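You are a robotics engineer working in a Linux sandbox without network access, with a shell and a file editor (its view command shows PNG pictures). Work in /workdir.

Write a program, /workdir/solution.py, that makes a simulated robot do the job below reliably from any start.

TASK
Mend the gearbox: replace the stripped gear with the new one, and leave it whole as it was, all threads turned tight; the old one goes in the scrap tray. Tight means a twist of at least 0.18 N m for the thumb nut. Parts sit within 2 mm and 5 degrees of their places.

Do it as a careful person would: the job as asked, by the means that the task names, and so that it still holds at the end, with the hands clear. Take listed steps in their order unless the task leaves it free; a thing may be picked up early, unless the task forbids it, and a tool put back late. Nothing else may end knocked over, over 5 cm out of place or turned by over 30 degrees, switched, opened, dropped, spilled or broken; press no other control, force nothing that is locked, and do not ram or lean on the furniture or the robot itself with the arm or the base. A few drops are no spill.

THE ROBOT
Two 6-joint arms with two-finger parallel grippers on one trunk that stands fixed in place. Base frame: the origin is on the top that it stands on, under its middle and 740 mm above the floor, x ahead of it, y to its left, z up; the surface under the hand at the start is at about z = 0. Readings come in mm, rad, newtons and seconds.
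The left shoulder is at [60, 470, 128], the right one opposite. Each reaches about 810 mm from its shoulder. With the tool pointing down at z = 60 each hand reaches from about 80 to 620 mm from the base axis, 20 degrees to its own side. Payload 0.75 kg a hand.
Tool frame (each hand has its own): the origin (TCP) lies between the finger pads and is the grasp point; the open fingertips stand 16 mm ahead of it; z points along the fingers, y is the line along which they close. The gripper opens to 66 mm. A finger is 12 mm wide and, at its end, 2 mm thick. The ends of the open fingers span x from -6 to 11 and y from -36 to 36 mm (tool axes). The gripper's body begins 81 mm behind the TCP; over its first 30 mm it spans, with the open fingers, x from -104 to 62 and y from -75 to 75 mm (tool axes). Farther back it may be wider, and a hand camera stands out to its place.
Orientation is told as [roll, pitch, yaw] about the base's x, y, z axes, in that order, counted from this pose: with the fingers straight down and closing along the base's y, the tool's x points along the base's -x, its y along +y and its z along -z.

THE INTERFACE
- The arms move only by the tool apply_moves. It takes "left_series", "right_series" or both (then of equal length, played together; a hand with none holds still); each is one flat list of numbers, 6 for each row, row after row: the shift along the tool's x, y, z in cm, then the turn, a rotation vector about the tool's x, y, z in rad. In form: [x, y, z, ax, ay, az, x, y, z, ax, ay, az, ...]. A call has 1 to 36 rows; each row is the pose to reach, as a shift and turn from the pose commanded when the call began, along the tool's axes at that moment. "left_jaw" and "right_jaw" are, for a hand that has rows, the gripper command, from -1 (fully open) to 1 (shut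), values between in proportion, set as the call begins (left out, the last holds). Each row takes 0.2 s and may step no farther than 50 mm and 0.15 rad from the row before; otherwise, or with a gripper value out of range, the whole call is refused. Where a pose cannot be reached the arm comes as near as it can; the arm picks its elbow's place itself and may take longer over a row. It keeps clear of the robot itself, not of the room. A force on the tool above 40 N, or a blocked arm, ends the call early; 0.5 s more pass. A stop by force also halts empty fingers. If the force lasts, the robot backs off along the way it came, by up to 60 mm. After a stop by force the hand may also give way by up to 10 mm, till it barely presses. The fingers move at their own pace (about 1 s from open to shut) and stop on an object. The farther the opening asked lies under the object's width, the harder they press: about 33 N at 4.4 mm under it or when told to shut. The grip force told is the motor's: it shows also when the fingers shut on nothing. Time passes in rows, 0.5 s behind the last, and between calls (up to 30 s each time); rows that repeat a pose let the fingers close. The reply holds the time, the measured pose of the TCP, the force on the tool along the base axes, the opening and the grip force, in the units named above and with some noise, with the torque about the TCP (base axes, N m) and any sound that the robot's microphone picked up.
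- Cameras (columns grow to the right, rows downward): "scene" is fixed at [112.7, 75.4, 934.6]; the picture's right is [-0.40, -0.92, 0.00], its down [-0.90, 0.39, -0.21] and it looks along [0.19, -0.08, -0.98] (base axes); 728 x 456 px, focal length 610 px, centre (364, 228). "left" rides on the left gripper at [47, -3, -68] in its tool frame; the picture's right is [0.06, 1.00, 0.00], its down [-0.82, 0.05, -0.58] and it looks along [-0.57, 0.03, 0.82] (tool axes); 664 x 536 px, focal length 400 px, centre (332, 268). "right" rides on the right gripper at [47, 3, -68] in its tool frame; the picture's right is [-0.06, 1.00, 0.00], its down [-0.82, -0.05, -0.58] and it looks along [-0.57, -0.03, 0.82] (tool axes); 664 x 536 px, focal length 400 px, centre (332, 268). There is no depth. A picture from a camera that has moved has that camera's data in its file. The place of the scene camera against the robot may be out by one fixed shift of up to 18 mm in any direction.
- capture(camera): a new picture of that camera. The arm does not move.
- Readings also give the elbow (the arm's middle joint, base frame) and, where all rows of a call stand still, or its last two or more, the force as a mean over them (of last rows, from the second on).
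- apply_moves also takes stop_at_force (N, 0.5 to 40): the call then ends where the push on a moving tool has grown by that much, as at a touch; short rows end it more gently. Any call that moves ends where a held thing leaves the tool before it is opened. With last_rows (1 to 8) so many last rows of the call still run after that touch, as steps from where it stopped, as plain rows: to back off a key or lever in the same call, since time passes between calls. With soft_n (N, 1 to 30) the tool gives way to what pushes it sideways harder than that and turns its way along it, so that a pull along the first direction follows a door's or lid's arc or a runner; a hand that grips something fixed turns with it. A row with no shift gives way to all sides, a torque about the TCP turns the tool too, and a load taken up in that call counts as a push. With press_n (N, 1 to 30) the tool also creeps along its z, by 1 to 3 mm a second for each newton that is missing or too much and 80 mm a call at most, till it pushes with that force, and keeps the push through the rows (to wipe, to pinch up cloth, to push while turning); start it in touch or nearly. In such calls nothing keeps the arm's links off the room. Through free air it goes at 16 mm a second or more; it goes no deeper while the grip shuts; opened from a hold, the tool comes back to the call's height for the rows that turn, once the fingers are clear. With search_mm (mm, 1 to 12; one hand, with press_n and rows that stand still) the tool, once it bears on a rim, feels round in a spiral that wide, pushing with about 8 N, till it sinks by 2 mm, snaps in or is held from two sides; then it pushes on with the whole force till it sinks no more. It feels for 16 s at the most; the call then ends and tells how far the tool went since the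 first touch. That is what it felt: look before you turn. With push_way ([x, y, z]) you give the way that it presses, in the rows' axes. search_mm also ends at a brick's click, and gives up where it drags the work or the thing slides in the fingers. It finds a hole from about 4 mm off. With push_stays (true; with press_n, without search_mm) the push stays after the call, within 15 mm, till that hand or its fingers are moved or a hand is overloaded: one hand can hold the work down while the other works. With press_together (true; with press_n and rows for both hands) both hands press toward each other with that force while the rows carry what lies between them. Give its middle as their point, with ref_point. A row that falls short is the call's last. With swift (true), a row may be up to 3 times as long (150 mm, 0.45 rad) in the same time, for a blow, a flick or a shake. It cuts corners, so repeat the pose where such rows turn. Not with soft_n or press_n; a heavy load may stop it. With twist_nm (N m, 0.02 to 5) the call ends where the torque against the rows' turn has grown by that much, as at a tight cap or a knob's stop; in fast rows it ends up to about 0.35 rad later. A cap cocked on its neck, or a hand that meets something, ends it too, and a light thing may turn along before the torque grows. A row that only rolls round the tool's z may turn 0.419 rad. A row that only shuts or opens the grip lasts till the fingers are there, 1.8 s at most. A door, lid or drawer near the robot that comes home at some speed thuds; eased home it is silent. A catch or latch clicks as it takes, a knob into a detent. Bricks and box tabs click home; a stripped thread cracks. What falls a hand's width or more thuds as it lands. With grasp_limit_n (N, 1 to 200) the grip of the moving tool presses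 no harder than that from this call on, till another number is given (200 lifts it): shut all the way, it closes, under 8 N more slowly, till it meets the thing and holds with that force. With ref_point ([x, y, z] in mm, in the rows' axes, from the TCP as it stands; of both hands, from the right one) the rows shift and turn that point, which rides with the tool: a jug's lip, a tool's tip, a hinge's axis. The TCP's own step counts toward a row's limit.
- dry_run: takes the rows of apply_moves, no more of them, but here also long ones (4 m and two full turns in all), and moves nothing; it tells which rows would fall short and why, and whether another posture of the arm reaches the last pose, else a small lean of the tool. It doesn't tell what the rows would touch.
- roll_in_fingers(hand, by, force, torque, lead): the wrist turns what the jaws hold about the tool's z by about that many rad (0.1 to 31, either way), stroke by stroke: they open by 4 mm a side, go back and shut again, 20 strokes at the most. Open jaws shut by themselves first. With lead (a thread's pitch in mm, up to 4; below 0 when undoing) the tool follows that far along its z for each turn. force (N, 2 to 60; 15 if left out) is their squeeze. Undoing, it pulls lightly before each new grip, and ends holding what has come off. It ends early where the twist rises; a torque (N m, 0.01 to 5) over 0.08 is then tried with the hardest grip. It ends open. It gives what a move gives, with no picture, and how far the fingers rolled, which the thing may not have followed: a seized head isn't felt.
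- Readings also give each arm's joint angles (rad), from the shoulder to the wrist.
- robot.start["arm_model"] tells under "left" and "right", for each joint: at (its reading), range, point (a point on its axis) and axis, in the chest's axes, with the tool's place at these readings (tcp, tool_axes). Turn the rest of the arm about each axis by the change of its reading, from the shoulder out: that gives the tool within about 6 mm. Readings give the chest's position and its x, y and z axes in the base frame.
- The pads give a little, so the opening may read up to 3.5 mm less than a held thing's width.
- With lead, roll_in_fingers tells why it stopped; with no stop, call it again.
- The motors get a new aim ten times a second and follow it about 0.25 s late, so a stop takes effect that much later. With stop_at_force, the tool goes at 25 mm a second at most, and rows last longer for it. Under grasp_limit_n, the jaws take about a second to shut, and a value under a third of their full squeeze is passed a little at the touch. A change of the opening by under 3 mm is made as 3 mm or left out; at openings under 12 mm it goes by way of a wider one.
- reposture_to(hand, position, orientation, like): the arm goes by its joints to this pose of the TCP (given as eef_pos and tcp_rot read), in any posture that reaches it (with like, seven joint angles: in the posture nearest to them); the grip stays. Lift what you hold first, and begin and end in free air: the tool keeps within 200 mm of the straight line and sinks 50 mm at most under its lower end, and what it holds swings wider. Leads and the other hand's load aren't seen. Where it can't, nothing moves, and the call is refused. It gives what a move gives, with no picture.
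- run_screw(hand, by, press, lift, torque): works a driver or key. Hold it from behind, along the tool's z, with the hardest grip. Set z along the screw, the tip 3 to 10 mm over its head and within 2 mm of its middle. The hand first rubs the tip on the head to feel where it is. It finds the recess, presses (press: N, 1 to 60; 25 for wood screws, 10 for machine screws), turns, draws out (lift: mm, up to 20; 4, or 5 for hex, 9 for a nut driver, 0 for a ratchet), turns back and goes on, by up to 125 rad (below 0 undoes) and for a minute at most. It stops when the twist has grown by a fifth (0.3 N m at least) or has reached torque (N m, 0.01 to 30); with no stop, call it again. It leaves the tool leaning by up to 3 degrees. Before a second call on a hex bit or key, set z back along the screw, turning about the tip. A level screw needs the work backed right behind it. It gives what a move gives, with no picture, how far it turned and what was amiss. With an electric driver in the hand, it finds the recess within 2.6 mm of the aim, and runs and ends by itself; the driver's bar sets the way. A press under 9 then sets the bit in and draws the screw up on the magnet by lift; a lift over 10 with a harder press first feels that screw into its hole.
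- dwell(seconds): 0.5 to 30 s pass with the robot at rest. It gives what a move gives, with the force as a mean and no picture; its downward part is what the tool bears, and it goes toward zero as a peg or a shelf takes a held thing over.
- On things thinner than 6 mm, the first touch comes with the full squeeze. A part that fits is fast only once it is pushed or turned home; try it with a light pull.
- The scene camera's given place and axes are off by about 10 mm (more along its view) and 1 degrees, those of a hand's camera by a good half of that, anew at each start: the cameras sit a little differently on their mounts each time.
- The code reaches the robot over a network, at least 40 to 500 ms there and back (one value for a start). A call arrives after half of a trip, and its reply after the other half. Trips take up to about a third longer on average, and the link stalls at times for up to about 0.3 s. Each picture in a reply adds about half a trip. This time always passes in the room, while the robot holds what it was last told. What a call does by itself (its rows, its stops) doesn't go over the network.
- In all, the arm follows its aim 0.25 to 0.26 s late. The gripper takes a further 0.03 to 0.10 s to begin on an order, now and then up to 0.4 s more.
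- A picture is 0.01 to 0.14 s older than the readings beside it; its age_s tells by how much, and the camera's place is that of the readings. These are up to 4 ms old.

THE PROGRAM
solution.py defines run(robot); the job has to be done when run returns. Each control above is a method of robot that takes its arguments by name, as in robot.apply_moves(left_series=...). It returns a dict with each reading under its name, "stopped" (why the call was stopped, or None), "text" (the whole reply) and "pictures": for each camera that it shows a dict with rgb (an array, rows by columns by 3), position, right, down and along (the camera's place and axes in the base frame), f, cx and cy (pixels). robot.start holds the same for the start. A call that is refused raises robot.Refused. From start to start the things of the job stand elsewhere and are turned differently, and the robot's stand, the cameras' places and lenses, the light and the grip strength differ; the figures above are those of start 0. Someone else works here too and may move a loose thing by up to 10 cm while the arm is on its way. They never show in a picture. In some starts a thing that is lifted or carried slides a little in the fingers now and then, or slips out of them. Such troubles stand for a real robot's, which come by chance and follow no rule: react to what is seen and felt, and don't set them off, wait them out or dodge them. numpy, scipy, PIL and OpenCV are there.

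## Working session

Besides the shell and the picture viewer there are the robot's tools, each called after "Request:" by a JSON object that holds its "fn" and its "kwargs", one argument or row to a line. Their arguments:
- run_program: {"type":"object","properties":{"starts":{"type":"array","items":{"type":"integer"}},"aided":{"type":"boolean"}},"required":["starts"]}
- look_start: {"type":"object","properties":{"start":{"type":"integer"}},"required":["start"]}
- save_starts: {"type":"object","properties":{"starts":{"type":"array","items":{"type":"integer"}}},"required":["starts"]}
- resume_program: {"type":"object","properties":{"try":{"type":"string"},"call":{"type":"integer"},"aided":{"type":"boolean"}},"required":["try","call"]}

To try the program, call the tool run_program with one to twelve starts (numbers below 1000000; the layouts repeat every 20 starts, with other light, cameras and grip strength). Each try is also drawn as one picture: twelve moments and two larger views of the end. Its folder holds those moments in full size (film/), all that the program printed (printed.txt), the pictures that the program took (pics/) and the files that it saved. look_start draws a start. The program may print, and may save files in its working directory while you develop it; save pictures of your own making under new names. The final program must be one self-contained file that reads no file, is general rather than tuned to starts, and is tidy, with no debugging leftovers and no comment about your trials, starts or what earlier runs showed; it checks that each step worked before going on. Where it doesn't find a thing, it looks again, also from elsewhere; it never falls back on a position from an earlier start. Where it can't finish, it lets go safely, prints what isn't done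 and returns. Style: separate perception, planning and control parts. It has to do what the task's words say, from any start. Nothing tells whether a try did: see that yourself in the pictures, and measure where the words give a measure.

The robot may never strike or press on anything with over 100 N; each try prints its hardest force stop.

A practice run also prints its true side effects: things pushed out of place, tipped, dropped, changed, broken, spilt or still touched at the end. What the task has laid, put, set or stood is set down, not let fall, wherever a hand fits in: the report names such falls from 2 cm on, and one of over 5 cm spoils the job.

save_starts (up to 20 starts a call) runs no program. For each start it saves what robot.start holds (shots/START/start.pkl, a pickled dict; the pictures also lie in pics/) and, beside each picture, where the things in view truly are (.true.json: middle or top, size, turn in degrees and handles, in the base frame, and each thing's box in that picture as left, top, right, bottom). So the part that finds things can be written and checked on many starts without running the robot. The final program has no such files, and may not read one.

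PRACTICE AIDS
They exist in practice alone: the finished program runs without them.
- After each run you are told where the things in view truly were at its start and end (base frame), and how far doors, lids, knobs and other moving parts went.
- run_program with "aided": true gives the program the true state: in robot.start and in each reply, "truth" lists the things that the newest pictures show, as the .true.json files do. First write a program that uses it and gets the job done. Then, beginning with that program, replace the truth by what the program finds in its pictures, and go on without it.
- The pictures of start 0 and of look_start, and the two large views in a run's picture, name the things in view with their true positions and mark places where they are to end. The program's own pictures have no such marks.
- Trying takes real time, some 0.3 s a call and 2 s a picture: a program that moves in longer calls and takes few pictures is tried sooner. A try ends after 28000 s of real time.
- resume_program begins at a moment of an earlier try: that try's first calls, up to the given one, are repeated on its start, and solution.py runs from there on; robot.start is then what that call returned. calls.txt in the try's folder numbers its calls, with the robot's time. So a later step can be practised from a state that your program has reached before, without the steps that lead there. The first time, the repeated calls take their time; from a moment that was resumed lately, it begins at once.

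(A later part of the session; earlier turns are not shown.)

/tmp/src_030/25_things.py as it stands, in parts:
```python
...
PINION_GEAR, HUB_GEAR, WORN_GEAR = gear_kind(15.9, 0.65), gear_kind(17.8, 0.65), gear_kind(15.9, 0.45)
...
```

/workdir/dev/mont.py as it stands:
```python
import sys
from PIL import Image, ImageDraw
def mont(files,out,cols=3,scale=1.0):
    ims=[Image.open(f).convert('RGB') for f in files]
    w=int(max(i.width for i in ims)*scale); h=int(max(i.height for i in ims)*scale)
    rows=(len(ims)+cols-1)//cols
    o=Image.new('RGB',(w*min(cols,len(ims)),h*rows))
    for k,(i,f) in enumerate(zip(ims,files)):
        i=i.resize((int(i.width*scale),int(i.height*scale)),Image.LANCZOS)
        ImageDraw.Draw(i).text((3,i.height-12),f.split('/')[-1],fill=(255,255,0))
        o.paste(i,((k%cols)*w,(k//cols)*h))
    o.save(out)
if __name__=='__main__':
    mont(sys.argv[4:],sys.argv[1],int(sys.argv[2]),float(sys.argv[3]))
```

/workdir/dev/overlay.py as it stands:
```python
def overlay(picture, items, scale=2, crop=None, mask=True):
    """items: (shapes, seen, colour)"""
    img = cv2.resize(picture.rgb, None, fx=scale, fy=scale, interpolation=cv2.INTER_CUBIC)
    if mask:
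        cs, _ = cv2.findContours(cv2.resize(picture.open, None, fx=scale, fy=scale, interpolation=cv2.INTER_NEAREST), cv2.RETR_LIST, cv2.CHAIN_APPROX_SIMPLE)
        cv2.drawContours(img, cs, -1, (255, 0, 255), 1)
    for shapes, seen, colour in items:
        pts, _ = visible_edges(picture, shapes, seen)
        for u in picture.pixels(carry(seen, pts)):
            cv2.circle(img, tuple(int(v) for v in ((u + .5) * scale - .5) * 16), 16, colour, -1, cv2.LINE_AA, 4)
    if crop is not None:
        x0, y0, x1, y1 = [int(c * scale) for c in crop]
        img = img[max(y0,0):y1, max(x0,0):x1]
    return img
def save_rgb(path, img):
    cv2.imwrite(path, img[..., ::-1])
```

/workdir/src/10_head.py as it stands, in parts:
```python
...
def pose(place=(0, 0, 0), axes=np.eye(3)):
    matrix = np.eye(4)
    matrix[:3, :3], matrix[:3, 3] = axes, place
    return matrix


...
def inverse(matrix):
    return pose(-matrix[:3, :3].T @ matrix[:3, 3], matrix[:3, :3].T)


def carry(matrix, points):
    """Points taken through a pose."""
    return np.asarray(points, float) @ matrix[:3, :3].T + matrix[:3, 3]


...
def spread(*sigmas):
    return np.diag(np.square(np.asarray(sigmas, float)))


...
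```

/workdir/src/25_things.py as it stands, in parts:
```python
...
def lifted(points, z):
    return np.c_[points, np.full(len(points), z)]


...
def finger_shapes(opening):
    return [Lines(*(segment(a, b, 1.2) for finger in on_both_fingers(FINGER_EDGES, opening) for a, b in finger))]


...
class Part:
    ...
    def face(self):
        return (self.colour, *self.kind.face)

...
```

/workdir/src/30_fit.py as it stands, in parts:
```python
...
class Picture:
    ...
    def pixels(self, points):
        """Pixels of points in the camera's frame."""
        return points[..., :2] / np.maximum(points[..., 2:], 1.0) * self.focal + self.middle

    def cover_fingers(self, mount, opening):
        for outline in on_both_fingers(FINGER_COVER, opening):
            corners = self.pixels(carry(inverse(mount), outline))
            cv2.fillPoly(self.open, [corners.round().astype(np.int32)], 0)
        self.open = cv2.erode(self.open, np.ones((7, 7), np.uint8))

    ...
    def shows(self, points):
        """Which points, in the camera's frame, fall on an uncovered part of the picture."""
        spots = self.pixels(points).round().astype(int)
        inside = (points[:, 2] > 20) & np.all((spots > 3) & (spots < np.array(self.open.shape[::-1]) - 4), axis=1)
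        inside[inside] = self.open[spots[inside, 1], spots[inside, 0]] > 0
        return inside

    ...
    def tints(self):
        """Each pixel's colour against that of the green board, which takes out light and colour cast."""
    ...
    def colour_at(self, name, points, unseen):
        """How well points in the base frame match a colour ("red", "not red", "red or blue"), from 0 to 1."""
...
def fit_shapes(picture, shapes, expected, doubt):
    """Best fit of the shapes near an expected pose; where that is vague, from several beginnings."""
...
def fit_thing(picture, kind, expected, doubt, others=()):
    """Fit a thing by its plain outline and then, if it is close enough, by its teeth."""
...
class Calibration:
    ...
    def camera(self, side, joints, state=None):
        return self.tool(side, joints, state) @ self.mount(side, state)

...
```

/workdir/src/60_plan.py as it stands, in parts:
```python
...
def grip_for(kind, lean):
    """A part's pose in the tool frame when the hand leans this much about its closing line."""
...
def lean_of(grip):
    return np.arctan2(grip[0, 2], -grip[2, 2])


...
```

Request:
{"fn": "run_program", "kwargs": {
  "starts": [300,301,302,303,304,305,306,307,308,309,310,311]
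}}

```text
start 300: the program ran to its end; ended at 1207 s after 744 calls; force stops 0; side effects: none; picture: runs/040_start300/film.png
truly, at the start (base frame, mm): gearbox housing middle [326.0, 35.0, 58.0], turned -100.0 degrees; new gear middle [167.0, 261.0, 16.0], turned -119.0 degrees; blue gear middle [312.0, 48.0, 65.0], turned -100.0 degrees; red gear middle [305.0, 10.0, 73.0], turned -100.0 degrees; bridge bar middle [312.0, 48.0, 89.0], turned -100.0 degrees; thumb nut middle [328.0, 141.0, 100.0], turned -100.0 degrees; thumb nut middle [296.0, -45.0, 100.0], turned -100.0 degrees; stripped gear middle [318.0, 86.0, 57.0], turned -100.0 degrees; scrap top [324.0, -168.0, 14.0], turned -90.0 degrees; scrap tray middle [324.0, -168.0, 23.0], turned -90.0 degrees; repair board middle [325.0, 100.0, 9.0], turned -90.0 degrees; gearbox leaflet middle [581.0, 70.0, 133.0], turned -89.0 degrees; duster middle [374.0, -421.0, 16.0], its own corners [[296.0, -471.0, 1.0], [269.0, -395.0, 10.0], [463.0, -411.0, 1.0], [377.0, -510.0, 4.0]], 30% lying open; switch box middle [705.0, 156.0, 444.0], turned -88.0 degrees; fuse box middle [705.0, 44.0, 444.0], turned -92.0 degrees; transistor box middle [705.0, -68.0, 444.0], turned -88.0 degrees
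truly, at the end (base frame, mm): gearbox housing middle [326.0, 35.0, 58.0], turned -100.0 degrees; new gear middle [318.0, 86.0, 57.0], turned -130.0 degrees; blue gear middle [311.0, 48.0, 65.0], turned -80.0 degrees; red gear middle [305.0, 10.0, 73.0], turned -103.0 degrees; bridge bar middle [311.0, 47.0, 89.0], turned -100.0 degrees; thumb nut middle [328.0, 140.0, 100.0], turned 171.0 degrees; thumb nut middle [296.0, -45.0, 100.0], turned -143.0 degrees; stripped gear middle [324.0, -167.0, 24.0], turned -115.0 degrees; scrap top [324.0, -167.0, 14.0], turned -90.0 degrees; duster middle [374.0, -421.0, 16.0], its own corners [[296.0, -471.0, 1.0], [269.0, -395.0, 10.0], [463.0, -411.0, 1.0], [377.0, -510.0, 4.0]], 30% lying open; scrap tray middle [324.0, -167.0, 23.0], turned -90.0 degrees; orange club t-shirt middle [350.0, 613.0, 39.0], its own corners (two of the hem, then the upper outer ends) [[355.0, 694.0, 6.0], [373.0, 618.0, 5.0], [252.0, 597.0, 5.0], [423.0, 674.0, 7.0]], the middle of its top edge [298.0, 521.0, 6.0], 17% lying open; laundry tub middle [340.0, 622.0, 45.0], turned 180.0 degrees; repair board middle [325.0, 100.0, 9.0], turned -90.0 degrees

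start 301: the program ran to its end; ended at 1125 s after 717 calls; force stops 0; side effects: none; picture: runs/040_start301/film.png
truly, at the start (base frame, mm): gearbox housing middle [319.0, 55.0, 58.0], turned -81.0 degrees; new gear middle [339.0, 263.0, 20.0], turned -61.0 degrees; blue gear middle [301.0, 62.0, 65.0], turned -81.0 degrees; red gear middle [307.0, 24.0, 73.0], turned -81.0 degrees; bridge bar middle [301.0, 62.0, 89.0], turned -81.0 degrees; thumb nut middle [285.0, 155.0, 100.0], turned -81.0 degrees; thumb nut middle [316.0, -30.0, 100.0], turned -81.0 degrees; stripped gear middle [294.0, 101.0, 57.0], turned -81.0 degrees; scrap top [368.0, -200.0, 14.0], turned -88.0 degrees; scrap tray middle [368.0, -200.0, 23.0], turned -88.0 degrees; repair board middle [360.0, 68.0, 9.0], turned -88.0 degrees; gearbox leaflet middle [647.0, 22.0, 133.0], turned -83.0 degrees; duster middle [424.0, -471.0, 16.0], its own corners [[346.0, -521.0, 1.0], [319.0, -445.0, 10.0], [513.0, -461.0, 1.0], [427.0, -560.0, 4.0]], 30% lying open
truly, at the end (base frame, mm): gearbox housing middle [319.0, 55.0, 58.0], turned -81.0 degrees; new gear middle [295.0, 101.0, 57.0], turned -97.0 degrees; blue gear middle [301.0, 63.0, 65.0], turned -84.0 degrees; red gear middle [307.0, 24.0, 73.0], turned -83.0 degrees; bridge bar middle [301.0, 63.0, 89.0], turned -81.0 degrees; thumb nut middle [285.0, 155.0, 100.0], turned -154.0 degrees; thumb nut middle [316.0, -30.0, 100.0], turned -93.0 degrees; stripped gear middle [367.0, -200.0, 24.0], turned -116.0 degrees; scrap top [368.0, -200.0, 14.0], turned -88.0 degrees; duster middle [424.0, -471.0, 16.0], its own corners [[346.0, -521.0, 1.0], [319.0, -445.0, 10.0], [513.0, -461.0, 1.0], [427.0, -560.0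, 4.0]], 30% lying open; scrap tray middle [368.0, -200.0, 23.0], turned -88.0 degrees; orange club t-shirt middle [400.0, 563.0, 39.0], its own corners (two of the hem, then the upper outer ends) [[405.0, 644.0, 6.0], [423.0, 568.0, 5.0], [302.0, 547.0, 5.0], [473.0, 624.0, 7.0]], the middle of its top edge [348.0, 471.0, 6.0], 17% lying open; laundry tub middle [390.0, 572.0, 45.0], turned 180.0 degrees; repair board middle [360.0, 68.0, 9.0], turned -88.0 degrees

start 302: the program ran to its end; ended at 1347 s after 763 calls; force stops 0; side effects: none; picture: runs/040_start302/film.png
truly, at the start (base frame, mm): gearbox housing middle [324.0, 82.0, 58.0], turned -96.0 degrees; new gear middle [309.0, 336.0, 20.0], turned 76.0 degrees; blue gear middle [309.0, 94.0, 65.0], turned -96.0 degrees; red gear middle [305.0, 55.0, 73.0], turned -96.0 degrees; bridge bar middle [309.0, 94.0, 89.0], turned -96.0 degrees; thumb nut middle [319.0, 187.0, 100.0], turned -96.0 degrees; thumb nut middle [299.0, 0.0, 100.0], turned -96.0 degrees; stripped gear middle [313.0, 132.0, 57.0], turned -96.0 degrees; scrap top [325.0, -168.0, 14.0], turned -90.0 degrees; scrap tray middle [325.0, -168.0, 23.0], turned -90.0 degrees; repair board middle [325.0, 100.0, 9.0], turned -90.0 degrees; gearbox leaflet middle [590.0, 150.0, 133.0], turned -89.0 degrees; duster middle [374.0, -421.0, 16.0], its own corners [[296.0, -471.0, 1.0], [269.0, -395.0, 10.0], [463.0, -411.0, 1.0], [377.0, -510.0, 4.0]], 30% lying open
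truly, at the end (base frame, mm): gearbox housing middle [324.0, 82.0, 58.0], turned -96.0 degrees; new gear middle [313.0, 132.0, 57.0], turned 2.0 degrees; blue gear middle [309.0, 94.0, 65.0], turned -122.0 degrees; red gear middle [304.0, 55.0, 73.0], turned -99.0 degrees; bridge bar middle [308.0, 93.0, 89.0], turned -96.0 degrees; thumb nut middle [319.0, 187.0, 100.0], turned 153.0 degrees; thumb nut middle [299.0, 0.0, 100.0], turned -127.0 degrees; stripped gear middle [327.0, -167.0, 24.0], turned -115.0 degrees; scrap top [325.0, -168.0, 14.0], turned -90.0 degrees; duster middle [374.0, -421.0, 16.0], its own corners [[296.0, -471.0, 1.0], [269.0, -395.0, 10.0], [463.0, -411.0, 1.0], [377.0, -510.0, 4.0]], 30% lying open; scrap tray middle [325.0, -168.0, 23.0], turned -90.0 degrees; repair board middle [325.0, 100.0, 9.0], turned -90.0 degrees; gearbox leaflet middle [590.0, 150.0, 133.0], turned -89.0 degrees

start 303: the program ran to its end; ended at 1285 s after 747 calls; force stops 0; side effects: none; picture: runs/040_start303/film.png
truly, at the start (base frame, mm): gearbox housing middle [342.0, 49.0, 58.0], turned -95.0 degrees; new gear middle [215.0, 221.0, 16.0], turned 95.0 degrees; blue gear middle [326.0, 61.0, 65.0], turned -95.0 degrees; red gear middle [323.0, 22.0, 73.0], turned -95.0 degrees; bridge bar middle [326.0, 61.0, 89.0], turned -95.0 degrees; thumb nut middle [334.0, 154.0, 100.0], turned -95.0 degrees; thumb nut middle [319.0, -33.0, 100.0], turned -95.0 degrees; stripped gear middle [330.0, 100.0, 57.0], turned -95.0 degrees; scrap top [375.0, -218.0, 14.0], turned -90.0 degrees; repair board middle [375.0, 50.0, 9.0], turned -90.0 degrees; scrap tray middle [375.0, -218.0, 23.0], turned -90.0 degrees; gearbox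 leaflet middle [658.0, 15.0, 133.0], turned -87.0 degrees
truly, at the end (base frame, mm): gearbox housing middle [342.0, 50.0, 58.0], turned -95.0 degrees; new gear middle [330.0, 100.0, 57.0], turned 60.0 degrees; blue gear middle [327.0, 61.0, 65.0], turned -134.0 degrees; red gear middle [324.0, 22.0, 73.0], turned -88.0 degrees; bridge bar middle [327.0, 61.0, 89.0], turned -95.0 degrees; thumb nut middle [334.0, 155.0, 100.0], turned 172.0 degrees; thumb nut middle [319.0, -33.0, 100.0], turned -125.0 degrees; stripped gear middle [376.0, -218.0, 24.0], turned -93.0 degrees; scrap top [375.0, -218.0, 14.0], turned -90.0 degrees; duster middle [424.0, -471.0, 16.0], its own corners [[346.0, -521.0, 1.0], [319.0, -445.0, 10.0], [513.0, -461.0, 1.0], [427.0, -560.0, 4.0]], 30% lying open; scrap tray middle [375.0, -218.0, 23.0], turned -90.0 degrees; orange club t-shirt middle [400.0, 563.0, 39.0], its own corners (two of the hem, then the upper outer ends) [[405.0, 644.0, 6.0], [423.0, 568.0, 5.0], [302.0, 547.0, 5.0], [473.0, 624.0, 7.0]], the middle of its top edge [348.0, 471.0, 6.0], 17% lying open; laundry tub middle [390.0, 572.0, 45.0], turned 180.0 degrees; repair board middle [375.0, 50.0, 9.0], turned -90.0 degrees
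Setback: the new gear cannot be made out in the fingers.

start 304: the program ran to its end; ended at 1210 s after 742 calls; force stops 0; side effects: none; picture: runs/040_start304/film.png
truly, at the start (base frame, mm): gearbox housing middle [381.0, -17.0, 58.0], turned -102.0 degrees; new gear middle [353.0, 188.0, 24.0], turned 133.0 degrees; blue gear middle [367.0, -4.0, 65.0], turned -102.0 degrees; red gear middle [359.0, -42.0, 73.0], turned -102.0 degrees; bridge bar middle [367.0, -4.0, 89.0], turned -102.0 degrees; thumb nut middle [386.0, 88.0, 100.0], turned -102.0 degrees; thumb nut middle [348.0, -96.0, 100.0], turned -102.0 degrees; stripped gear middle [375.0, 34.0, 57.0], turned -102.0 degrees; scrap top [385.0, -257.0, 14.0], turned -89.0 degrees; scrap tray middle [385.0, -257.0, 23.0], turned -89.0 degrees; repair board middle [380.0, 11.0, 9.0], turned -89.0 degrees; gearbox leaflet middle [656.0, 24.0, 133.0], turned -90.0 degrees; duster middle [424.0, -521.0, 16.0], its own corners [[346.0, -571.0, 1.0], [319.0, -495.0, 10.0], [513.0, -511.0, 1.0], [427.0, -610.0, 4.0]], 30% lying open
truly, at the end (base frame, mm): gearbox housing middle [381.0, -18.0, 58.0], turned -102.0 degrees; new gear middle [375.0, 34.0, 57.0], turned 76.0 degrees; blue gear middle [367.0, -4.0, 65.0], turned -105.0 degrees; red gear middle [359.0, -43.0, 73.0], turned -105.0 degrees; bridge bar middle [368.0, -4.0, 89.0], turned -102.0 degrees; thumb nut middle [387.0, 87.0, 100.0], turned 163.0 degrees; thumb nut middle [348.0, -97.0, 100.0], turned -123.0 degrees; stripped gear middle [387.0, -257.0, 24.0], turned -129.0 degrees; scrap top [385.0, -257.0, 14.0], turned -89.0 degrees; orange club t-shirt middle [400.0, 513.0, 39.0], its own corners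 (two of the hem, then the upper outer ends) [[405.0, 594.0, 6.0], [423.0, 518.0, 5.0], [302.0, 497.0, 5.0], [473.0, 574.0, 7.0]], the middle of its top edge [348.0, 421.0, 6.0], 17% lying open; scrap tray middle [385.0, -257.0, 23.0], turned -89.0 degrees; laundry tub middle [390.0, 522.0, 45.0], turned 180.0 degrees; duster middle [424.0, -521.0, 16.0], its own corners [[346.0, -571.0, 1.0], [319.0, -495.0, 10.0], [513.0, -511.0, 1.0], [427.0, -610.0, 4.0]], 30% lying open

start 305: the program ran to its end; ended at 1267 s after 743 calls; force stops 0; side effects: none; picture: runs/040_start305/film.png
truly, at the start (base frame, mm): gearbox housing middle [276.0, 66.0, 58.0], turned -104.0 degrees; new gear middle [280.0, 346.0, 20.0], turned -111.0 degrees; blue gear middle [263.0, 79.0, 65.0], turned -104.0 degrees; red gear middle [253.0, 42.0, 73.0], turned -104.0 degrees; bridge bar middle [263.0, 79.0, 89.0], turned -104.0 degrees; thumb nut middle [286.0, 171.0, 100.0], turned -104.0 degrees; thumb nut middle [239.0, -12.0, 100.0], turned -104.0 degrees; stripped gear middle [272.0, 117.0, 57.0], turned -104.0 degrees; scrap top [304.0, -200.0, 14.0], turned -91.0 degrees; scrap tray middle [304.0, -200.0, 23.0], turned -91.0 degrees; repair board middle [311.0, 68.0, 9.0], turned -91.0 degrees; gearbox leaflet middle [586.0, 58.0, 133.0], turned -93.0 degrees; orange club t-shirt middle [350.0, 563.0, 39.0], its own corners (two of the hem, then the upper outer ends) [[355.0, 644.0, 6.0], [373.0, 568.0, 5.0], [252.0, 547.0, 5.0], [423.0, 624.0, 7.0]], the middle of its top edge [298.0, 471.0, 6.0], 17% lying open; laundry tub middle [340.0, 572.0, 45.0], turned 180.0 degrees; duster middle [374.0, -471.0, 16.0], its own corners [[296.0, -521.0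, 1.0], [269.0, -445.0, 10.0], [463.0, -461.0, 1.0], [377.0, -560.0, 4.0]], 30% lying open
truly, at the end (base frame, mm): gearbox housing middle [276.0, 66.0, 58.0], turned -104.0 degrees; new gear middle [272.0, 117.0, 57.0], turned -161.0 degrees; blue gear middle [263.0, 79.0, 65.0], turned -62.0 degrees; red gear middle [253.0, 41.0, 73.0], turned -108.0 degrees; bridge bar middle [263.0, 80.0, 89.0], turned -104.0 degrees; thumb nut middle [286.0, 170.0, 100.0], turned 139.0 degrees; thumb nut middle [239.0, -12.0, 100.0], turned -59.0 degrees; stripped gear middle [306.0, -199.0, 24.0], turned -116.0 degrees; scrap top [304.0, -200.0, 14.0], turned -91.0 degrees; duster middle [374.0, -471.0, 16.0], its own corners [[296.0, -521.0, 1.0], [269.0, -445.0, 10.0], [463.0, -461.0, 1.0], [377.0, -560.0, 4.0]], 30% lying open; scrap tray middle [304.0, -200.0, 23.0], turned -91.0 degrees; orange club t-shirt middle [350.0, 563.0, 39.0], its own corners (two of the hem, then the upper outer ends) [[355.0, 644.0, 6.0], [373.0, 568.0, 5.0], [252.0, 547.0, 5.0], [423.0, 624.0, 7.0]], the middle of its top edge [298.0, 471.0, 6.0], 17% lying open; laundry tub middle [340.0, 572.0, 45.0], turned 180.0 degrees; repair board middle [311.0, 68.0, 9.0], turned -91.0 degrees
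Setback: the new gear has been moved.

start 306: the program ran to its end; ended at 1187 s after 760 calls; force stops 0; side effects: none; picture: runs/040_start306/film.png
truly, at the start (base frame, mm): gearbox housing middle [349.0, 84.0, 58.0], turned -86.0 degrees; new gear middle [285.0, 345.0, 20.0], turned 165.0 degrees; blue gear middle [331.0, 93.0, 65.0], turned -86.0 degrees; red gear middle [334.0, 55.0, 73.0], turned -86.0 degrees; bridge bar middle [332.0, 93.0, 89.0], turned -86.0 degrees; thumb nut middle [326.0, 187.0, 100.0], turned -86.0 degrees; thumb nut middle [337.0, -1.0, 100.0], turned -86.0 degrees; stripped gear middle [329.0, 132.0, 57.0], turned -86.0 degrees; scrap top [312.0, -187.0, 14.0], turned -91.0 degrees; repair board middle [319.0, 80.0, 9.0], turned -91.0 degrees; scrap tray middle [312.0, -187.0, 23.0], turned -91.0 degrees; gearbox leaflet middle [594.0, 132.0, 133.0], turned -94.0 degrees
truly, at the end (base frame, mm): gearbox housing middle [349.0, 85.0, 58.0], turned -86.0 degrees; new gear middle [329.0, 132.0, 57.0], turned 102.0 degrees; blue gear middle [332.0, 94.0, 65.0], turned -89.0 degrees; red gear middle [334.0, 55.0, 73.0], turned -89.0 degrees; bridge bar middle [332.0, 94.0, 89.0], turned -87.0 degrees; thumb nut middle [326.0, 187.0, 100.0], turned 177.0 degrees; thumb nut middle [338.0, 0.0, 100.0], turned -108.0 degrees; stripped gear middle [312.0, -187.0, 24.0], turned -90.0 degrees; scrap top [312.0, -187.0, 14.0], turned -91.0 degrees; duster middle [374.0, -421.0, 16.0], its own corners [[296.0, -471.0, 1.0], [269.0, -395.0, 10.0], [463.0, -411.0, 1.0], [377.0, -510.0, 4.0]], 30% lying open; scrap tray middle [312.0, -187.0, 23.0], turned -91.0 degrees; orange club t-shirt middle [350.0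, 613.0, 39.0], its own corners (two of the hem, then the upper outer ends) [[355.0, 694.0, 6.0], [373.0, 618.0, 5.0], [252.0, 597.0, 5.0], [423.0, 674.0, 7.0]], the middle of its top edge [298.0, 521.0, 6.0], 17% lying open; laundry tub middle [340.0, 622.0, 45.0], turned 180.0 degrees; repair board middle [319.0, 81.0, 9.0], turned -91.0 degrees

start 307: the program ran to its end; ended at 1220 s after 756 calls; force stops 0; side effects: none; picture: runs/040_start307/film.png
truly, at the start (base frame, mm): gearbox housing middle [330.0, 64.0, 58.0], turned -86.0 degrees; new gear middle [288.0, 315.0, 20.0], turned 165.0 degrees; blue gear middle [313.0, 73.0, 65.0], turned -86.0 degrees; red gear middle [315.0, 34.0, 73.0], turned -86.0 degrees; bridge bar middle [313.0, 73.0, 89.0], turned -86.0 degrees; thumb nut middle [307.0, 167.0, 100.0], turned -86.0 degrees; thumb nut middle [319.0, -21.0, 100.0], turned -86.0 degrees; stripped gear middle [310.0, 112.0, 57.0], turned -86.0 degrees; scrap top [308.0, -218.0, 14.0], turned -93.0 degrees; repair board middle [320.0, 50.0, 9.0], turned -93.0 degrees; scrap tray middle [308.0, -218.0, 23.0], turned -93.0 degrees; gearbox leaflet middle [602.0, 104.0, 133.0], turned -90.0 degrees; duster middle [374.0, -421.0, 16.0], its own corners [[296.0, -471.0, 1.0], [269.0, -395.0, 10.0], [463.0, -411.0, 1.0], [377.0, -510.0, 4.0]], 30% lying open
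truly, at the end (base frame, mm): gearbox housing middle [330.0, 64.0, 57.0], turned -87.0 degrees; new gear middle [311.0, 112.0, 57.0], turned 101.0 degrees; blue gear middle [313.0, 73.0, 65.0], turned -89.0 degrees; red gear middle [315.0, 35.0, 73.0], turned -89.0 degrees; bridge bar middle [314.0, 73.0, 89.0], turned -87.0 degrees; thumb nut middle [307.0, 167.0, 100.0], turned 176.0 degrees; thumb nut middle [319.0, -21.0, 100.0], turned -145.0 degrees; stripped gear middle [306.0, -217.0, 24.0], turned -47.0 degrees; scrap top [308.0, -218.0, 14.0], turned -93.0 degrees; duster middle [374.0, -421.0, 16.0], its own corners [[296.0, -471.0, 1.0], [269.0, -395.0, 10.0], [463.0, -411.0, 1.0], [377.0, -510.0, 4.0]], 30% lying open; scrap tray middle [308.0, -218.0, 23.0], turned -93.0 degrees; orange club t-shirt middle [350.0, 613.0, 39.0], its own corners (two of the hem, then the upper outer ends) [[355.0, 694.0, 6.0], [373.0, 618.0, 5.0], [252.0, 597.0, 5.0], [423.0, 674.0, 7.0]], the middle of its top edge [298.0, 521.0, 6.0], 17% lying open; laundry tub middle [340.0, 622.0, 45.0], turned 180.0 degrees; repair board middle [321.0, 50.0, 9.0], turned -93.0 degrees

start 308: the program ran to its end; ended at 1225 s after 757 calls; force stops 0; side effects: none; picture: runs/040_start308/film.png
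truly, at the start (base frame, mm): gearbox housing middle [403.0, 30.0, 58.0], turned -83.0 degrees; new gear middle [326.0, 271.0, 24.0], turned -166.0 degrees; blue gear middle [385.0, 38.0, 65.0], turned -83.0 degrees; red gear middle [390.0, -1.0, 73.0], turned -83.0 degrees; bridge bar middle [385.0, 38.0, 89.0], turned -83.0 degrees; thumb nut middle [374.0, 131.0, 100.0], turned -83.0 degrees; thumb nut middle [397.0, -55.0, 100.0], turned -83.0 degrees; stripped gear middle [381.0, 77.0, 57.0], turned -83.0 degrees; scrap top [374.0, -221.0, 14.0], turned -91.0 degrees; scrap tray middle [374.0, -221.0, 23.0], turned -91.0 degrees; repair board middle [379.0, 47.0, 9.0], turned -91.0 degrees; gearbox leaflet middle [640.0, 49.0, 133.0], turned -89.0 degrees; duster middle [424.0, -471.0, 16.0], its own corners [[346.0, -521.0, 1.0], [319.0, -445.0, 10.0], [513.0, -461.0, 1.0], [427.0, -560.0, 4.0]], 30% lying open
truly, at the end (base frame, mm): gearbox housing middle [403.0, 30.0, 58.0], turned -83.0 degrees; new gear middle [381.0, 77.0, 57.0], turned 133.0 degrees; blue gear middle [385.0, 37.0, 65.0], turned -86.0 degrees; red gear middle [390.0, -1.0, 73.0], turned -76.0 degrees; bridge bar middle [385.0, 38.0, 89.0], turned -83.0 degrees; thumb nut middle [374.0, 131.0, 100.0], turned -176.0 degrees; thumb nut middle [397.0, -56.0, 100.0], turned -153.0 degrees; stripped gear middle [377.0, -220.0, 24.0], turned -115.0 degrees; scrap top [374.0, -221.0, 14.0], turned -91.0 degrees; duster middle [424.0, -471.0, 16.0], its own corners [[346.0, -521.0, 1.0], [319.0, -445.0, 10.0], [513.0, -461.0, 1.0], [427.0, -560.0, 4.0]], 30% lying open; scrap tray middle [374.0, -221.0, 23.0], turned -91.0 degrees; orange club t-shirt middle [400.0, 563.0, 39.0], its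 own corners (two of the hem, then the upper outer ends) [[405.0, 644.0, 6.0], [423.0, 568.0, 5.0], [302.0, 547.0, 5.0], [473.0, 624.0, 7.0]], the middle of its top edge [348.0, 471.0, 6.0], 17% lying open; laundry tub middle [390.0, 572.0, 45.0], turned 180.0 degrees; repair board middle [380.0, 47.0, 9.0], turned -91.0 degrees

start 309: the program ran to its end; ended at 1171 s after 743 calls; force stops 0; side effects: none; picture: runs/040_start309/film.png
truly, at the start (base frame, mm): gearbox housing middle [324.0, -116.0, 58.0], turned -115.0 degrees; new gear middle [286.0, 163.0, 20.0], turned 17.0 degrees; blue gear middle [313.0, -100.0, 65.0], turned -115.0 degrees; red gear middle [297.0, -136.0, 73.0], turned -115.0 degrees; bridge bar middle [313.0, -100.0, 89.0], turned -115.0 degrees; thumb nut middle [352.0, -15.0, 100.0], turned -115.0 degrees; thumb nut middle [274.0, -186.0, 100.0], turned -115.0 degrees; stripped gear middle [329.0, -65.0, 57.0], turned -115.0 degrees; scrap top [329.0, -344.0, 14.0], turned -89.0 degrees; orange club t-shirt middle [350.0, 463.0, 39.0], its own corners (two of the hem, then the upper outer ends) [[354.0, 544.0, 6.0], [373.0, 468.0, 5.0], [251.0, 447.0, 5.0], [423.0, 524.0, 7.0]], the middle of its top edge [297.0, 371.0, 6.0], 17% lying open; laundry tub middle [340.0, 472.0, 45.0], turned -180.0 degrees; scrap tray middle [329.0, -344.0, 23.0], turned -89.0 degrees; duster middle [375.0, -571.0, 16.0], its own corners [[297.0, -621.0, 1.0], [269.0, -544.0, 10.0], [463.0, -561.0, 1.0], [377.0, -660.0, 4.0]], 30% lying open; repair board middle [325.0, -76.0, 9.0], turned -89.0 degrees
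truly, at the end (base frame, mm): gearbox housing middle [324.0, -116.0, 58.0], turned -115.0 degrees; new gear middle [329.0, -65.0, 57.0], turned -10.0 degrees; blue gear middle [313.0, -100.0, 65.0], turned -118.0 degrees; red gear middle [296.0, -135.0, 73.0], turned -100.0 degrees; bridge bar middle [313.0, -99.0, 89.0], turned -115.0 degrees; thumb nut middle [352.0, -15.0, 100.0], turned -164.0 degrees; thumb nut middle [273.0, -185.0, 100.0], turned -155.0 degrees; stripped gear middle [330.0, -343.0, 24.0], turned -158.0 degrees; scrap top [329.0, -344.0, 14.0], turned -89.0 degrees; orange club t-shirt middle [350.0, 463.0, 39.0], its own corners (two of the hem, then the upper outer ends) [[354.0, 544.0, 6.0], [373.0, 468.0, 5.0], [251.0, 447.0, 5.0], [423.0, 524.0, 7.0]], the middle of its top edge [297.0, 371.0, 6.0], 17% lying open; scrap tray middle [329.0, -344.0, 23.0], turned -89.0 degrees; laundry tub middle [340.0, 472.0, 45.0], turned -180.0 degrees; duster middle [375.0, -571.0, 16.0], its own corners [[297.0, -621.0, 1.0], [269.0, -544.0, 10.0], [463.0, -561.0, 1.0], [377.0, -660.0, 4.0]], 30% lying open; repair board middle [325.0, -76.0, 9.0], turned -89.0 degrees

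start 310: the program ran to its end; ended at 1261 s after 756 calls; force stops 0; side effects: none; picture: runs/040_start310/film.png
truly, at the start (base frame, mm): gearbox housing middle [377.0, 51.0, 58.0], turned -101.0 degrees; new gear middle [326.0, 323.0, 20.0], turned 136.0 degrees; blue gear middle [362.0, 64.0, 65.0], turned -101.0 degrees; red gear middle [355.0, 25.0, 73.0], turned -101.0 degrees; bridge bar middle [362.0, 64.0, 89.0], turned -101.0 degrees; thumb nut middle [380.0, 156.0, 100.0], turned -101.0 degrees; thumb nut middle [345.0, -29.0, 100.0], turned -101.0 degrees; stripped gear middle [370.0, 102.0, 57.0], turned -101.0 degrees; scrap top [384.0, -190.0, 14.0], turned -88.0 degrees; scrap tray middle [384.0, -190.0, 23.0], turned -88.0 degrees; repair board middle [373.0, 78.0, 9.0], turned -88.0 degrees; gearbox leaflet middle [648.0, 77.0, 133.0], turned -91.0 degrees; duster middle [424.0, -471.0, 16.0], its own corners [[346.0, -521.0, 1.0], [319.0, -445.0, 10.0], [513.0, -461.0, 1.0], [427.0, -560.0, 4.0]], 30% lying open
truly, at the end (base frame, mm): gearbox housing middle [377.0, 50.0, 58.0], turned -101.0 degrees; new gear middle [370.0, 101.0, 57.0], turned 58.0 degrees; blue gear middle [362.0, 63.0, 65.0], turned -104.0 degrees; red gear middle [355.0, 25.0, 73.0], turned -104.0 degrees; bridge bar middle [362.0, 64.0, 89.0], turned -101.0 degrees; thumb nut middle [380.0, 156.0, 100.0], turned 143.0 degrees; thumb nut middle [345.0, -29.0, 100.0], turned -151.0 degrees; stripped gear middle [384.0, -189.0, 24.0], turned -106.0 degrees; scrap top [385.0, -190.0, 14.0], turned -88.0 degrees; duster middle [424.0, -471.0, 16.0], its own corners [[346.0, -521.0, 1.0], [319.0, -445.0, 10.0], [513.0, -461.0, 1.0],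 [427.0, -560.0, 4.0]], 30% lying open; orange club t-shirt middle [400.0, 563.0, 39.0], its own corners (two of the hem, then the upper outer ends) [[405.0, 644.0, 6.0], [423.0, 568.0, 5.0], [302.0, 547.0, 5.0], [473.0, 624.0, 7.0]], the middle of its top edge [348.0, 471.0, 6.0], 17% lying open; scrap tray middle [385.0, -190.0, 23.0], turned -88.0 degrees; laundry tub middle [390.0, 572.0, 45.0], turned 180.0 degrees; repair board middle [373.0, 78.0, 9.0], turned -88.0 degrees

start 311: the program ran to its end; ended at 1229 s after 694 calls; force stops 0; side effects: none; picture: runs/040_start311/film.png
truly, at the start (base frame, mm): gearbox housing middle [264.0, -33.0, 58.0], turned -92.0 degrees; new gear middle [170.0, 210.0, 17.0], turned 129.0 degrees; blue gear middle [247.0, -23.0, 65.0], turned -92.0 degrees; red gear middle [246.0, -62.0, 73.0], turned -92.0 degrees; bridge bar middle [247.0, -23.0, 89.0], turned -92.0 degrees; thumb nut middle [250.0, 71.0, 100.0], turned -92.0 degrees; thumb nut middle [244.0, -117.0, 100.0], turned -92.0 degrees; stripped gear middle [249.0, 16.0, 57.0], turned -92.0 degrees; scrap top [312.0, -228.0, 14.0], turned -92.0 degrees; repair board middle [320.0, 40.0, 9.0], turned -92.0 degrees; scrap tray middle [312.0, -228.0, 23.0], turned -92.0 degrees; gearbox leaflet middle [591.0, 96.0, 133.0], turned -90.0 degrees; duster middle [375.0, -471.0, 16.0], its own corners [[297.0, -521.0, 1.0], [269.0, -444.0, 10.0], [463.0, -461.0, 1.0], [377.0, -560.0, 4.0]], 30% lying open
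truly, at the end (base frame, mm): gearbox housing middle [264.0, -33.0, 58.0], turned -92.0 degrees; new gear middle [249.0, 16.0, 57.0], turned 106.0 degrees; blue gear middle [248.0, -22.0, 65.0], turned -94.0 degrees; red gear middle [246.0, -61.0, 73.0], turned -94.0 degrees; bridge bar middle [248.0, -22.0, 89.0], turned -92.0 degrees; thumb nut middle [251.0, 72.0, 100.0], turned -166.0 degrees; thumb nut middle [244.0, -116.0, 100.0], turned -113.0 degrees; stripped gear middle [313.0, -228.0, 24.0], turned -136.0 degrees; scrap top [312.0, -228.0, 14.0], turned -92.0 degrees; duster middle [375.0, -471.0, 16.0], its own corners [[297.0, -521.0, 1.0], [269.0, -444.0, 10.0], [463.0, -461.0, 1.0], [377.0, -560.0, 4.0]], 30% lying open; scrap tray middle [312.0, -228.0, 23.0], turned -92.0 degrees; orange club t-shirt middle [350.0, 563.0, 39.0], its own corners (two of the hem, then the upper outer ends) [[354.0, 644.0, 6.0], [373.0, 568.0, 5.0], [251.0, 547.0, 5.0], [423.0, 624.0, 7.0]], the middle of its top edge [297.0, 471.0, 6.0], 17% lying open; laundry tub middle [340.0, 572.0, 45.0], turned -180.0 degrees; repair board middle [321.0, 40.0, 9.0], turned -92.0 degrees
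```

```bash
cd /workdir; ls runs/040_start303 runs/040_start303/pics | head -20; tail -32 runs/040_start303/calls.txt | head -12 | cut -c1-420; cat dev/calls.py | head -30
```

```text
runs/040_start303:
calls.txt
film
film.png
pics
printed.txt
solution.py

runs/040_start303/pics:
000_left.json
000_left.png
000_right.json
000_right.png
000_scene.json
000_scene.png
006_right.json
006_right.png
009_right.json
009_right.png
011_right.json
716 1236.2 s apply_moves
717 1237.1 s apply_moves
718 1238.0 s apply_moves
719 1238.2 s capture
720 1240.3 s apply_moves
721 1241.6 s apply_moves
722 1242.9 s apply_moves
723 1244.2 s apply_moves
724 1245.1 s apply_moves
725 1247.0 s apply_moves
726 1247.8 s apply_moves
727 1248.7 s apply_moves
import re,glob,ast,numpy as np
np.set_printoptions(precision=1,suppress=True,linewidth=170)
def calls(d):
    L=open(d+'/replies.txt',errors='ignore').read().split('\n'); out=[]
    for i,l in enumerate(L):
        m=re.match(r'#(\d+) (\w+) (\{.*\})',l)
        if m and m[2]!='capture' and 'eef_pos' in L[i+1]:
            a=ast.literal_eval(m[3]); side=a.get('hand') or ('left' if 'left_series' in a else 'right')
            g=lambda k:np.array(ast.literal_eval(re.search(k+r': (\[.*?\]|[-\d.]+)',L[i+1])[1]))
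            s=a.get(side+'_series','0 rows last [0,0,0,0,0,0]')
            out.append(dict(n=int(m[1]),side=side,rows=int(s.split()[0]),last=np.array(ast.literal_eval(s.split('last ')[1])),jaw=a.get(side+'_jaw'),pos=g('eef_pos'),q=g('joint angles'),F=g('wrist_force'),w=g('gripper_width')))
    return out
if __name__=='__main__':
  R=[]
  for d in sorted(glob.glob('/workdir/runs/036_*')):
    C=calls(d)
    for i,c in enumerate(C):
        if c['jaw']==1.0 and c['rows']==4:
            p=C[i-2]['pos']; st=np.linalg.norm(p+(0,0,200)-np.array([60,470*(1 if c['side']=='left' else -1),128]))
            R.append((int(d[-3:]),c['n'],st,*(c['pos']-p),*(C[i+1]['pos']-p if C[i+1]['rows']>10 and abs(C[i+1]['last'][5])>.3 else (np.nan,)*3),*C[i-1]['last'][:3]*10))
  R=np.array(R)
  for lo,hi in ((300,480),(480,520),(520,545),(545,565),(565,575),(575,620)):
    r=R[(R[:,2]>lo)&(R[:,2]<=hi)]
    print(lo,hi,len(r),'grasp mean',r[:,3:6].mean(0),'sd',r[:,3:6].std(0),'min z %.1f'%r[:,5].min(),'after roll',np.nanmean(r[:,6:9],0),np.nanstd(r[:,6:9],0),'relax cmd sd',r[:,9:].std(0))
  print(R[R[:,0]==179])
```

```bash
cd /workdir; ls runs/040_start303/pics/*.png | awk -F/ '{print $NF}' | tr '\n' ' ' | sed 's/.png//g; s/_left/L/g; s/_right/R/g'
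```

```text
000L 000R 000_scene 006R 009R 011R 014R 017R 021R 025L 028L 030L 033L 036L 040L 044L 046L 052L 064L 074L 084L 095L 110L 124L 134L 141L 145L 150L 155R 157R 161R 173R 187R 201R 214R 225R 239R 252R 261R 265R 271R 275L 277L 289L 292L 299L 302L 304L 310L 313L 320L 323L 325L 336L 339L 344L 348L 350L 357L 360L 366L 372R 374R 380R 383R 390R 395L 397L 402L 406L 412L 416L 418L 423L 426L 428L 430L 436L 440L 442L 451L 454L 461L 463L 468L 472L 474L 481L 484L 489L 497L 502L 506L 508L 513L 517L 520L 526L 532L 537L 540L 542L 549L 552L 555L 561L 567L 577L 586L 598L 609L 620L 628L 644L 659R 661R 667R 669R 675R 679R 685R 697R 711R 723R 734R 747R 758R 776R 795R 798L 800L 803R 
```

```bash
cd /workdir; P=runs/040_start303/pics; python3 dev/mont.py /tmp/m.png 3 0.75 $P/395_left.png $P/397_left.png $P/402_left.png $P/406_left.png $P/412_left.png $P/423_left.png
```

```text
(no output)
```

View /tmp/m.png

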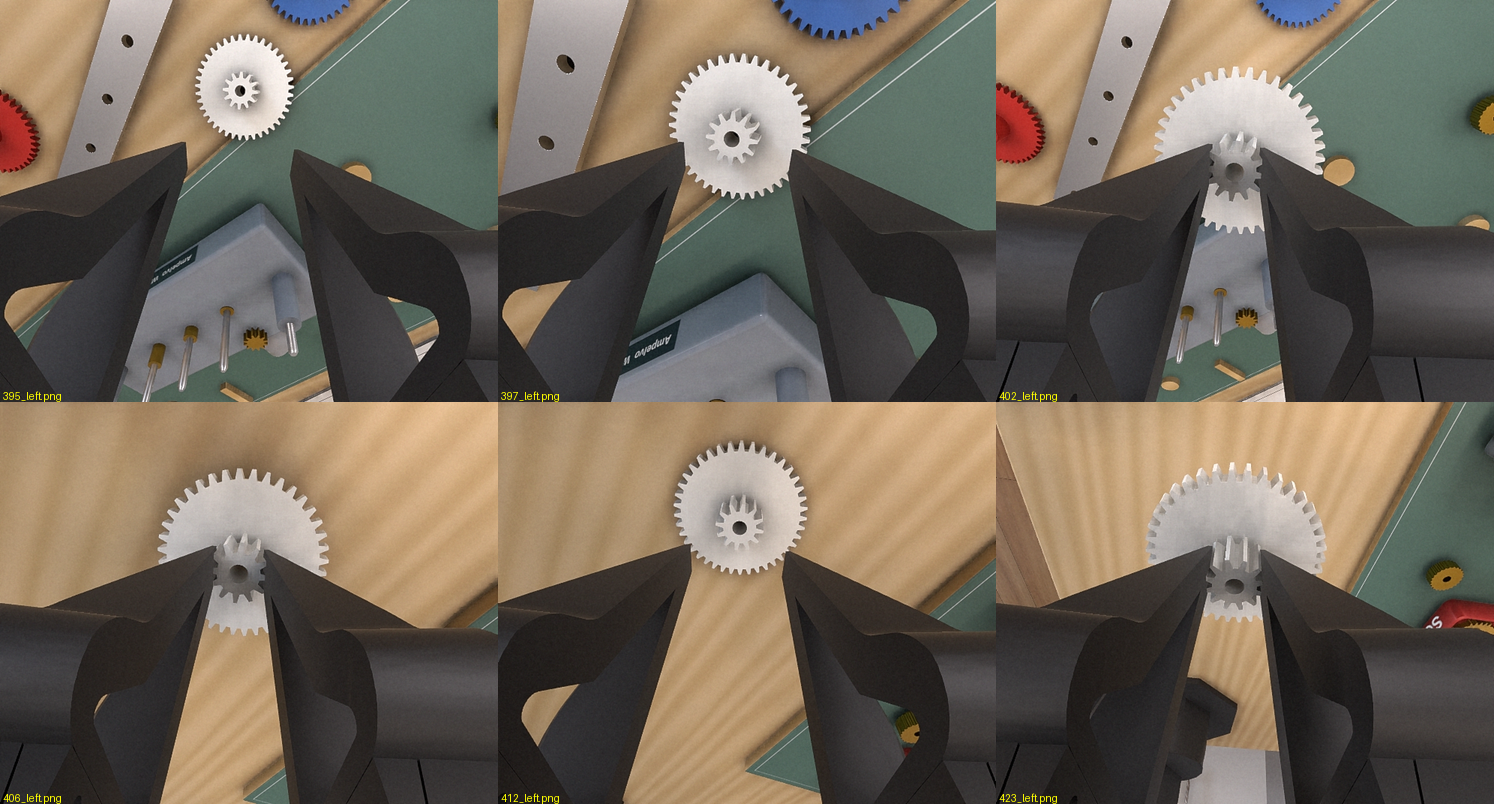

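```bash
cd /workdir; cat dev/lib.py | head -30; python3 - <<'E'
exec(open('/workdir/dev/lib.py').read())
import json
from PIL import Image
def load(n):
    j=json.load(open('runs/040_start303/pics/%s.json'%n)); 
    if n.startswith('395'): print(j)
    d=dict(j); d['rgb']=np.array(Image.open('runs/040_start303/pics/%s.png'%n).convert('RGB')); return d
d=load('395_left')
E
```

```text
"""dev: load src/*.py into one namespace"""
import glob, sys
import numpy as np
np.set_printoptions(precision=2, suppress=True, linewidth=160)
for _f in sorted(glob.glob('/workdir/src/*.py')):
    exec(compile(open(_f).read(), _f, 'exec'))
exec(open('/workdir/dev/overlay.py').read())
exec(open('/workdir/dev/harness.py').read())
def load_pic(path):
    d=undump(path); p=Picture.__new__(Picture); p.rgb=d['rgb'] if 'rgb' in d else np.ascontiguousarray(cv2.imread(path.replace('/p_','/i_').replace('.pkl','.jpg'))[...,::-1]); p.side,p.joints=d.get('side'),d.get('joints'); p.focal=d['f']; p.middle=d['middle']; p.camera=d['camera']
    p.tones=cv2.GaussianBlur(np.sqrt(p.rgb.astype(np.float32)/255),(0,0),0.7); p.open=np.ones(p.rgb.shape[:2],np.uint8)
    p.cover_fingers(inverse(d['tool'])@d['camera'],d['opening']); p.d=d; return p
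{'position': [188.1, 246.2, 204.2], 'right': [0.6757, 0.7368, -0.0233], 'down': [0.6481, -0.5787, 0.4951], 'along': [0.3513, -0.3496, -0.8685], 'f': 399.9, 'cx': 332.0, 'cy': 268.0, 'age_s': 0.033}
```

```bash
cd /workdir; cat > dev/z8.py <<'E'
exec(open('/workdir/dev/lib.py').read())
import json
from PIL import Image
def load(n,run='040_start303'):
    d=json.load(open('runs/%s/pics/%s.json'%(run,n))); d['rgb']=np.array(Image.open('runs/%s/pics/%s.png'%(run,n)).convert('RGB')); return Picture(d,'left')
mount=pose((47,-3,-68),Rotation.from_matrix(np.array([[0.06,1,0],[-0.82,0.05,-0.58],[-0.57,0.03,0.82]]).T).as_matrix())
p=load('395_left'); fit=fit_shapes(p,finger_shapes(35.9),inverse(mount),spread(5,5,7,.01,.01,.01)); mount=inverse(fit.seen); print(fit.share,mount[:3,3])
for n in ('402_left','406_left','423_left'):
    p=load(n); p.cover_fingers(mount,15.9)
    for lean in (-0.3,-0.15,0,0.15):
      for wide in (1,4):
        g=grip_for(PINION_GEAR,lean); fit=fit_thing(p,PINION_GEAR,inverse(mount)@g,spread(*wide*np.array([1.2,1.2,1,.015,.025,.015])))
        w=p.camera@fit.seen; pts=lifted(PINION_GEAR.face[1],6.5); m=p.colour_at('white or glare',carry(w,pts),np.nan)
        a=carry(fit.seen,pts); a=a[p.shows(a)]; c,r=p.pixels(a).round().astype(int).T
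        print(n,lean,wide,'%.2f n%d c%.0f'%(fit.share,fit.count,fit.cost),'lean %.2f'%lean_of(mount@fit.seen),(mount@fit.seen)[:3,3],'colour %.2f'%np.nanmean(m),p.tints[r,c].mean(0))
E
python3 dev/z8.py
```

```text
0.9804552199437327 [ 49.78   0.07 -76.27]
402_left -0.3 1 0.33 n181 c3 lean -0.26 [ 4.11  0.14 24.79] colour 0.91 [0.22 0.08 0.49]
402_left -0.3 4 0.52 n171 c7 lean -0.09 [-0.24  1.23 21.95] colour 1.00 [0.22 0.08 0.55]
402_left -0.15 1 0.50 n171 c18 lean -0.09 [-0.67  1.23 22.73] colour 1.00 [0.22 0.08 0.55]
402_left -0.15 4 0.58 n175 c5 lean 0.02 [ 0.08  2.51 23.85] colour 1.00 [0.22 0.08 0.56]
402_left 0 1 0.50 n176 c2 lean 0.02 [-0.55  0.98 24.81] colour 1.00 [0.22 0.08 0.56]
402_left 0 4 0.93 n178 c7 lean 0.18 [-1.83  1.35 28.91] colour 1.00 [0.22 0.08 0.56]
402_left 0.15 1 0.92 n178 c31 lean 0.17 [-1.72  1.21 28.71] colour 1.00 [0.22 0.08 0.56]
402_left 0.15 4 0.93 n178 c3 lean 0.18 [-1.84  1.35 28.92] colour 1.00 [0.22 0.08 0.56]
406_left -0.3 1 0.35 n181 c2 lean -0.28 [ 4.66  0.95 24.67] colour 0.77 [0.23 0.08 0.31]
406_left -0.3 4 0.59 n188 c11 lean -0.24 [ 1.64  2.14 38.22] colour 0.72 [0.23 0.07 0.24]
406_left -0.15 1 0.49 n171 c18 lean -0.09 [-1.02  1.14 23.39] colour 0.85 [0.23 0.08 0.35]
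406_left -0.15 4 0.50 n172 c2 lean -0.04 [-1.22  1.59 24.21] colour 0.87 [0.23 0.08 0.35]
406_left 0 1 0.50 n173 c4 lean -0.01 [-0.98  1.97 24.43] colour 0.87 [0.23 0.08 0.36]
406_left 0 4 0.96 n178 c6 lean 0.17 [-1.76  1.27 28.92] colour 0.87 [0.23 0.08 0.35]
406_left 0.15 1 0.95 n178 c29 lean 0.18 [-1.7   1.14 28.74] colour 0.89 [0.23 0.08 0.36]
406_left 0.15 4 0.96 n178 c3 lean 0.18 [-1.78  1.27 28.9 ] colour 0.89 [0.23 0.08 0.36]
423_left -0.3 1 0.64 n182 c4 lean -0.28 [ 4.02  0.2  26.8 ] colour 0.84 [0.21 0.08 0.49]
423_left -0.3 4 0.89 n179 c3 lean -0.15 [ 2.22  0.13 25.18] colour 0.94 [0.21 0.08 0.56]
423_left -0.15 1 0.89 n179 c0 lean -0.15 [ 2.22  0.12 25.17] colour 0.94 [0.21 0.08 0.56]
423_left -0.15 4 0.89 n179 c0 lean -0.15 [ 2.21  0.13 25.19] colour 0.94 [0.21 0.08 0.56]
423_left 0 1 0.71 n176 c18 lean -0.10 [ 1.61  0.09 24.83] colour 0.94 [0.21 0.08 0.57]
423_left 0 4 0.89 n179 c2 lean -0.15 [ 2.19  0.13 25.21] colour 0.95 [0.21 0.08 0.57]
423_left 0.15 1 0.42 n175 c3 lean 0.16 [-0.68  0.8  24.94] colour 0.91 [0.22 0.06 0.62]
423_left 0.15 4 0.89 n179 c10 lean -0.14 [ 2.18  0.13 25.22] colour 0.94 [0.21 0.08 0.56]
```

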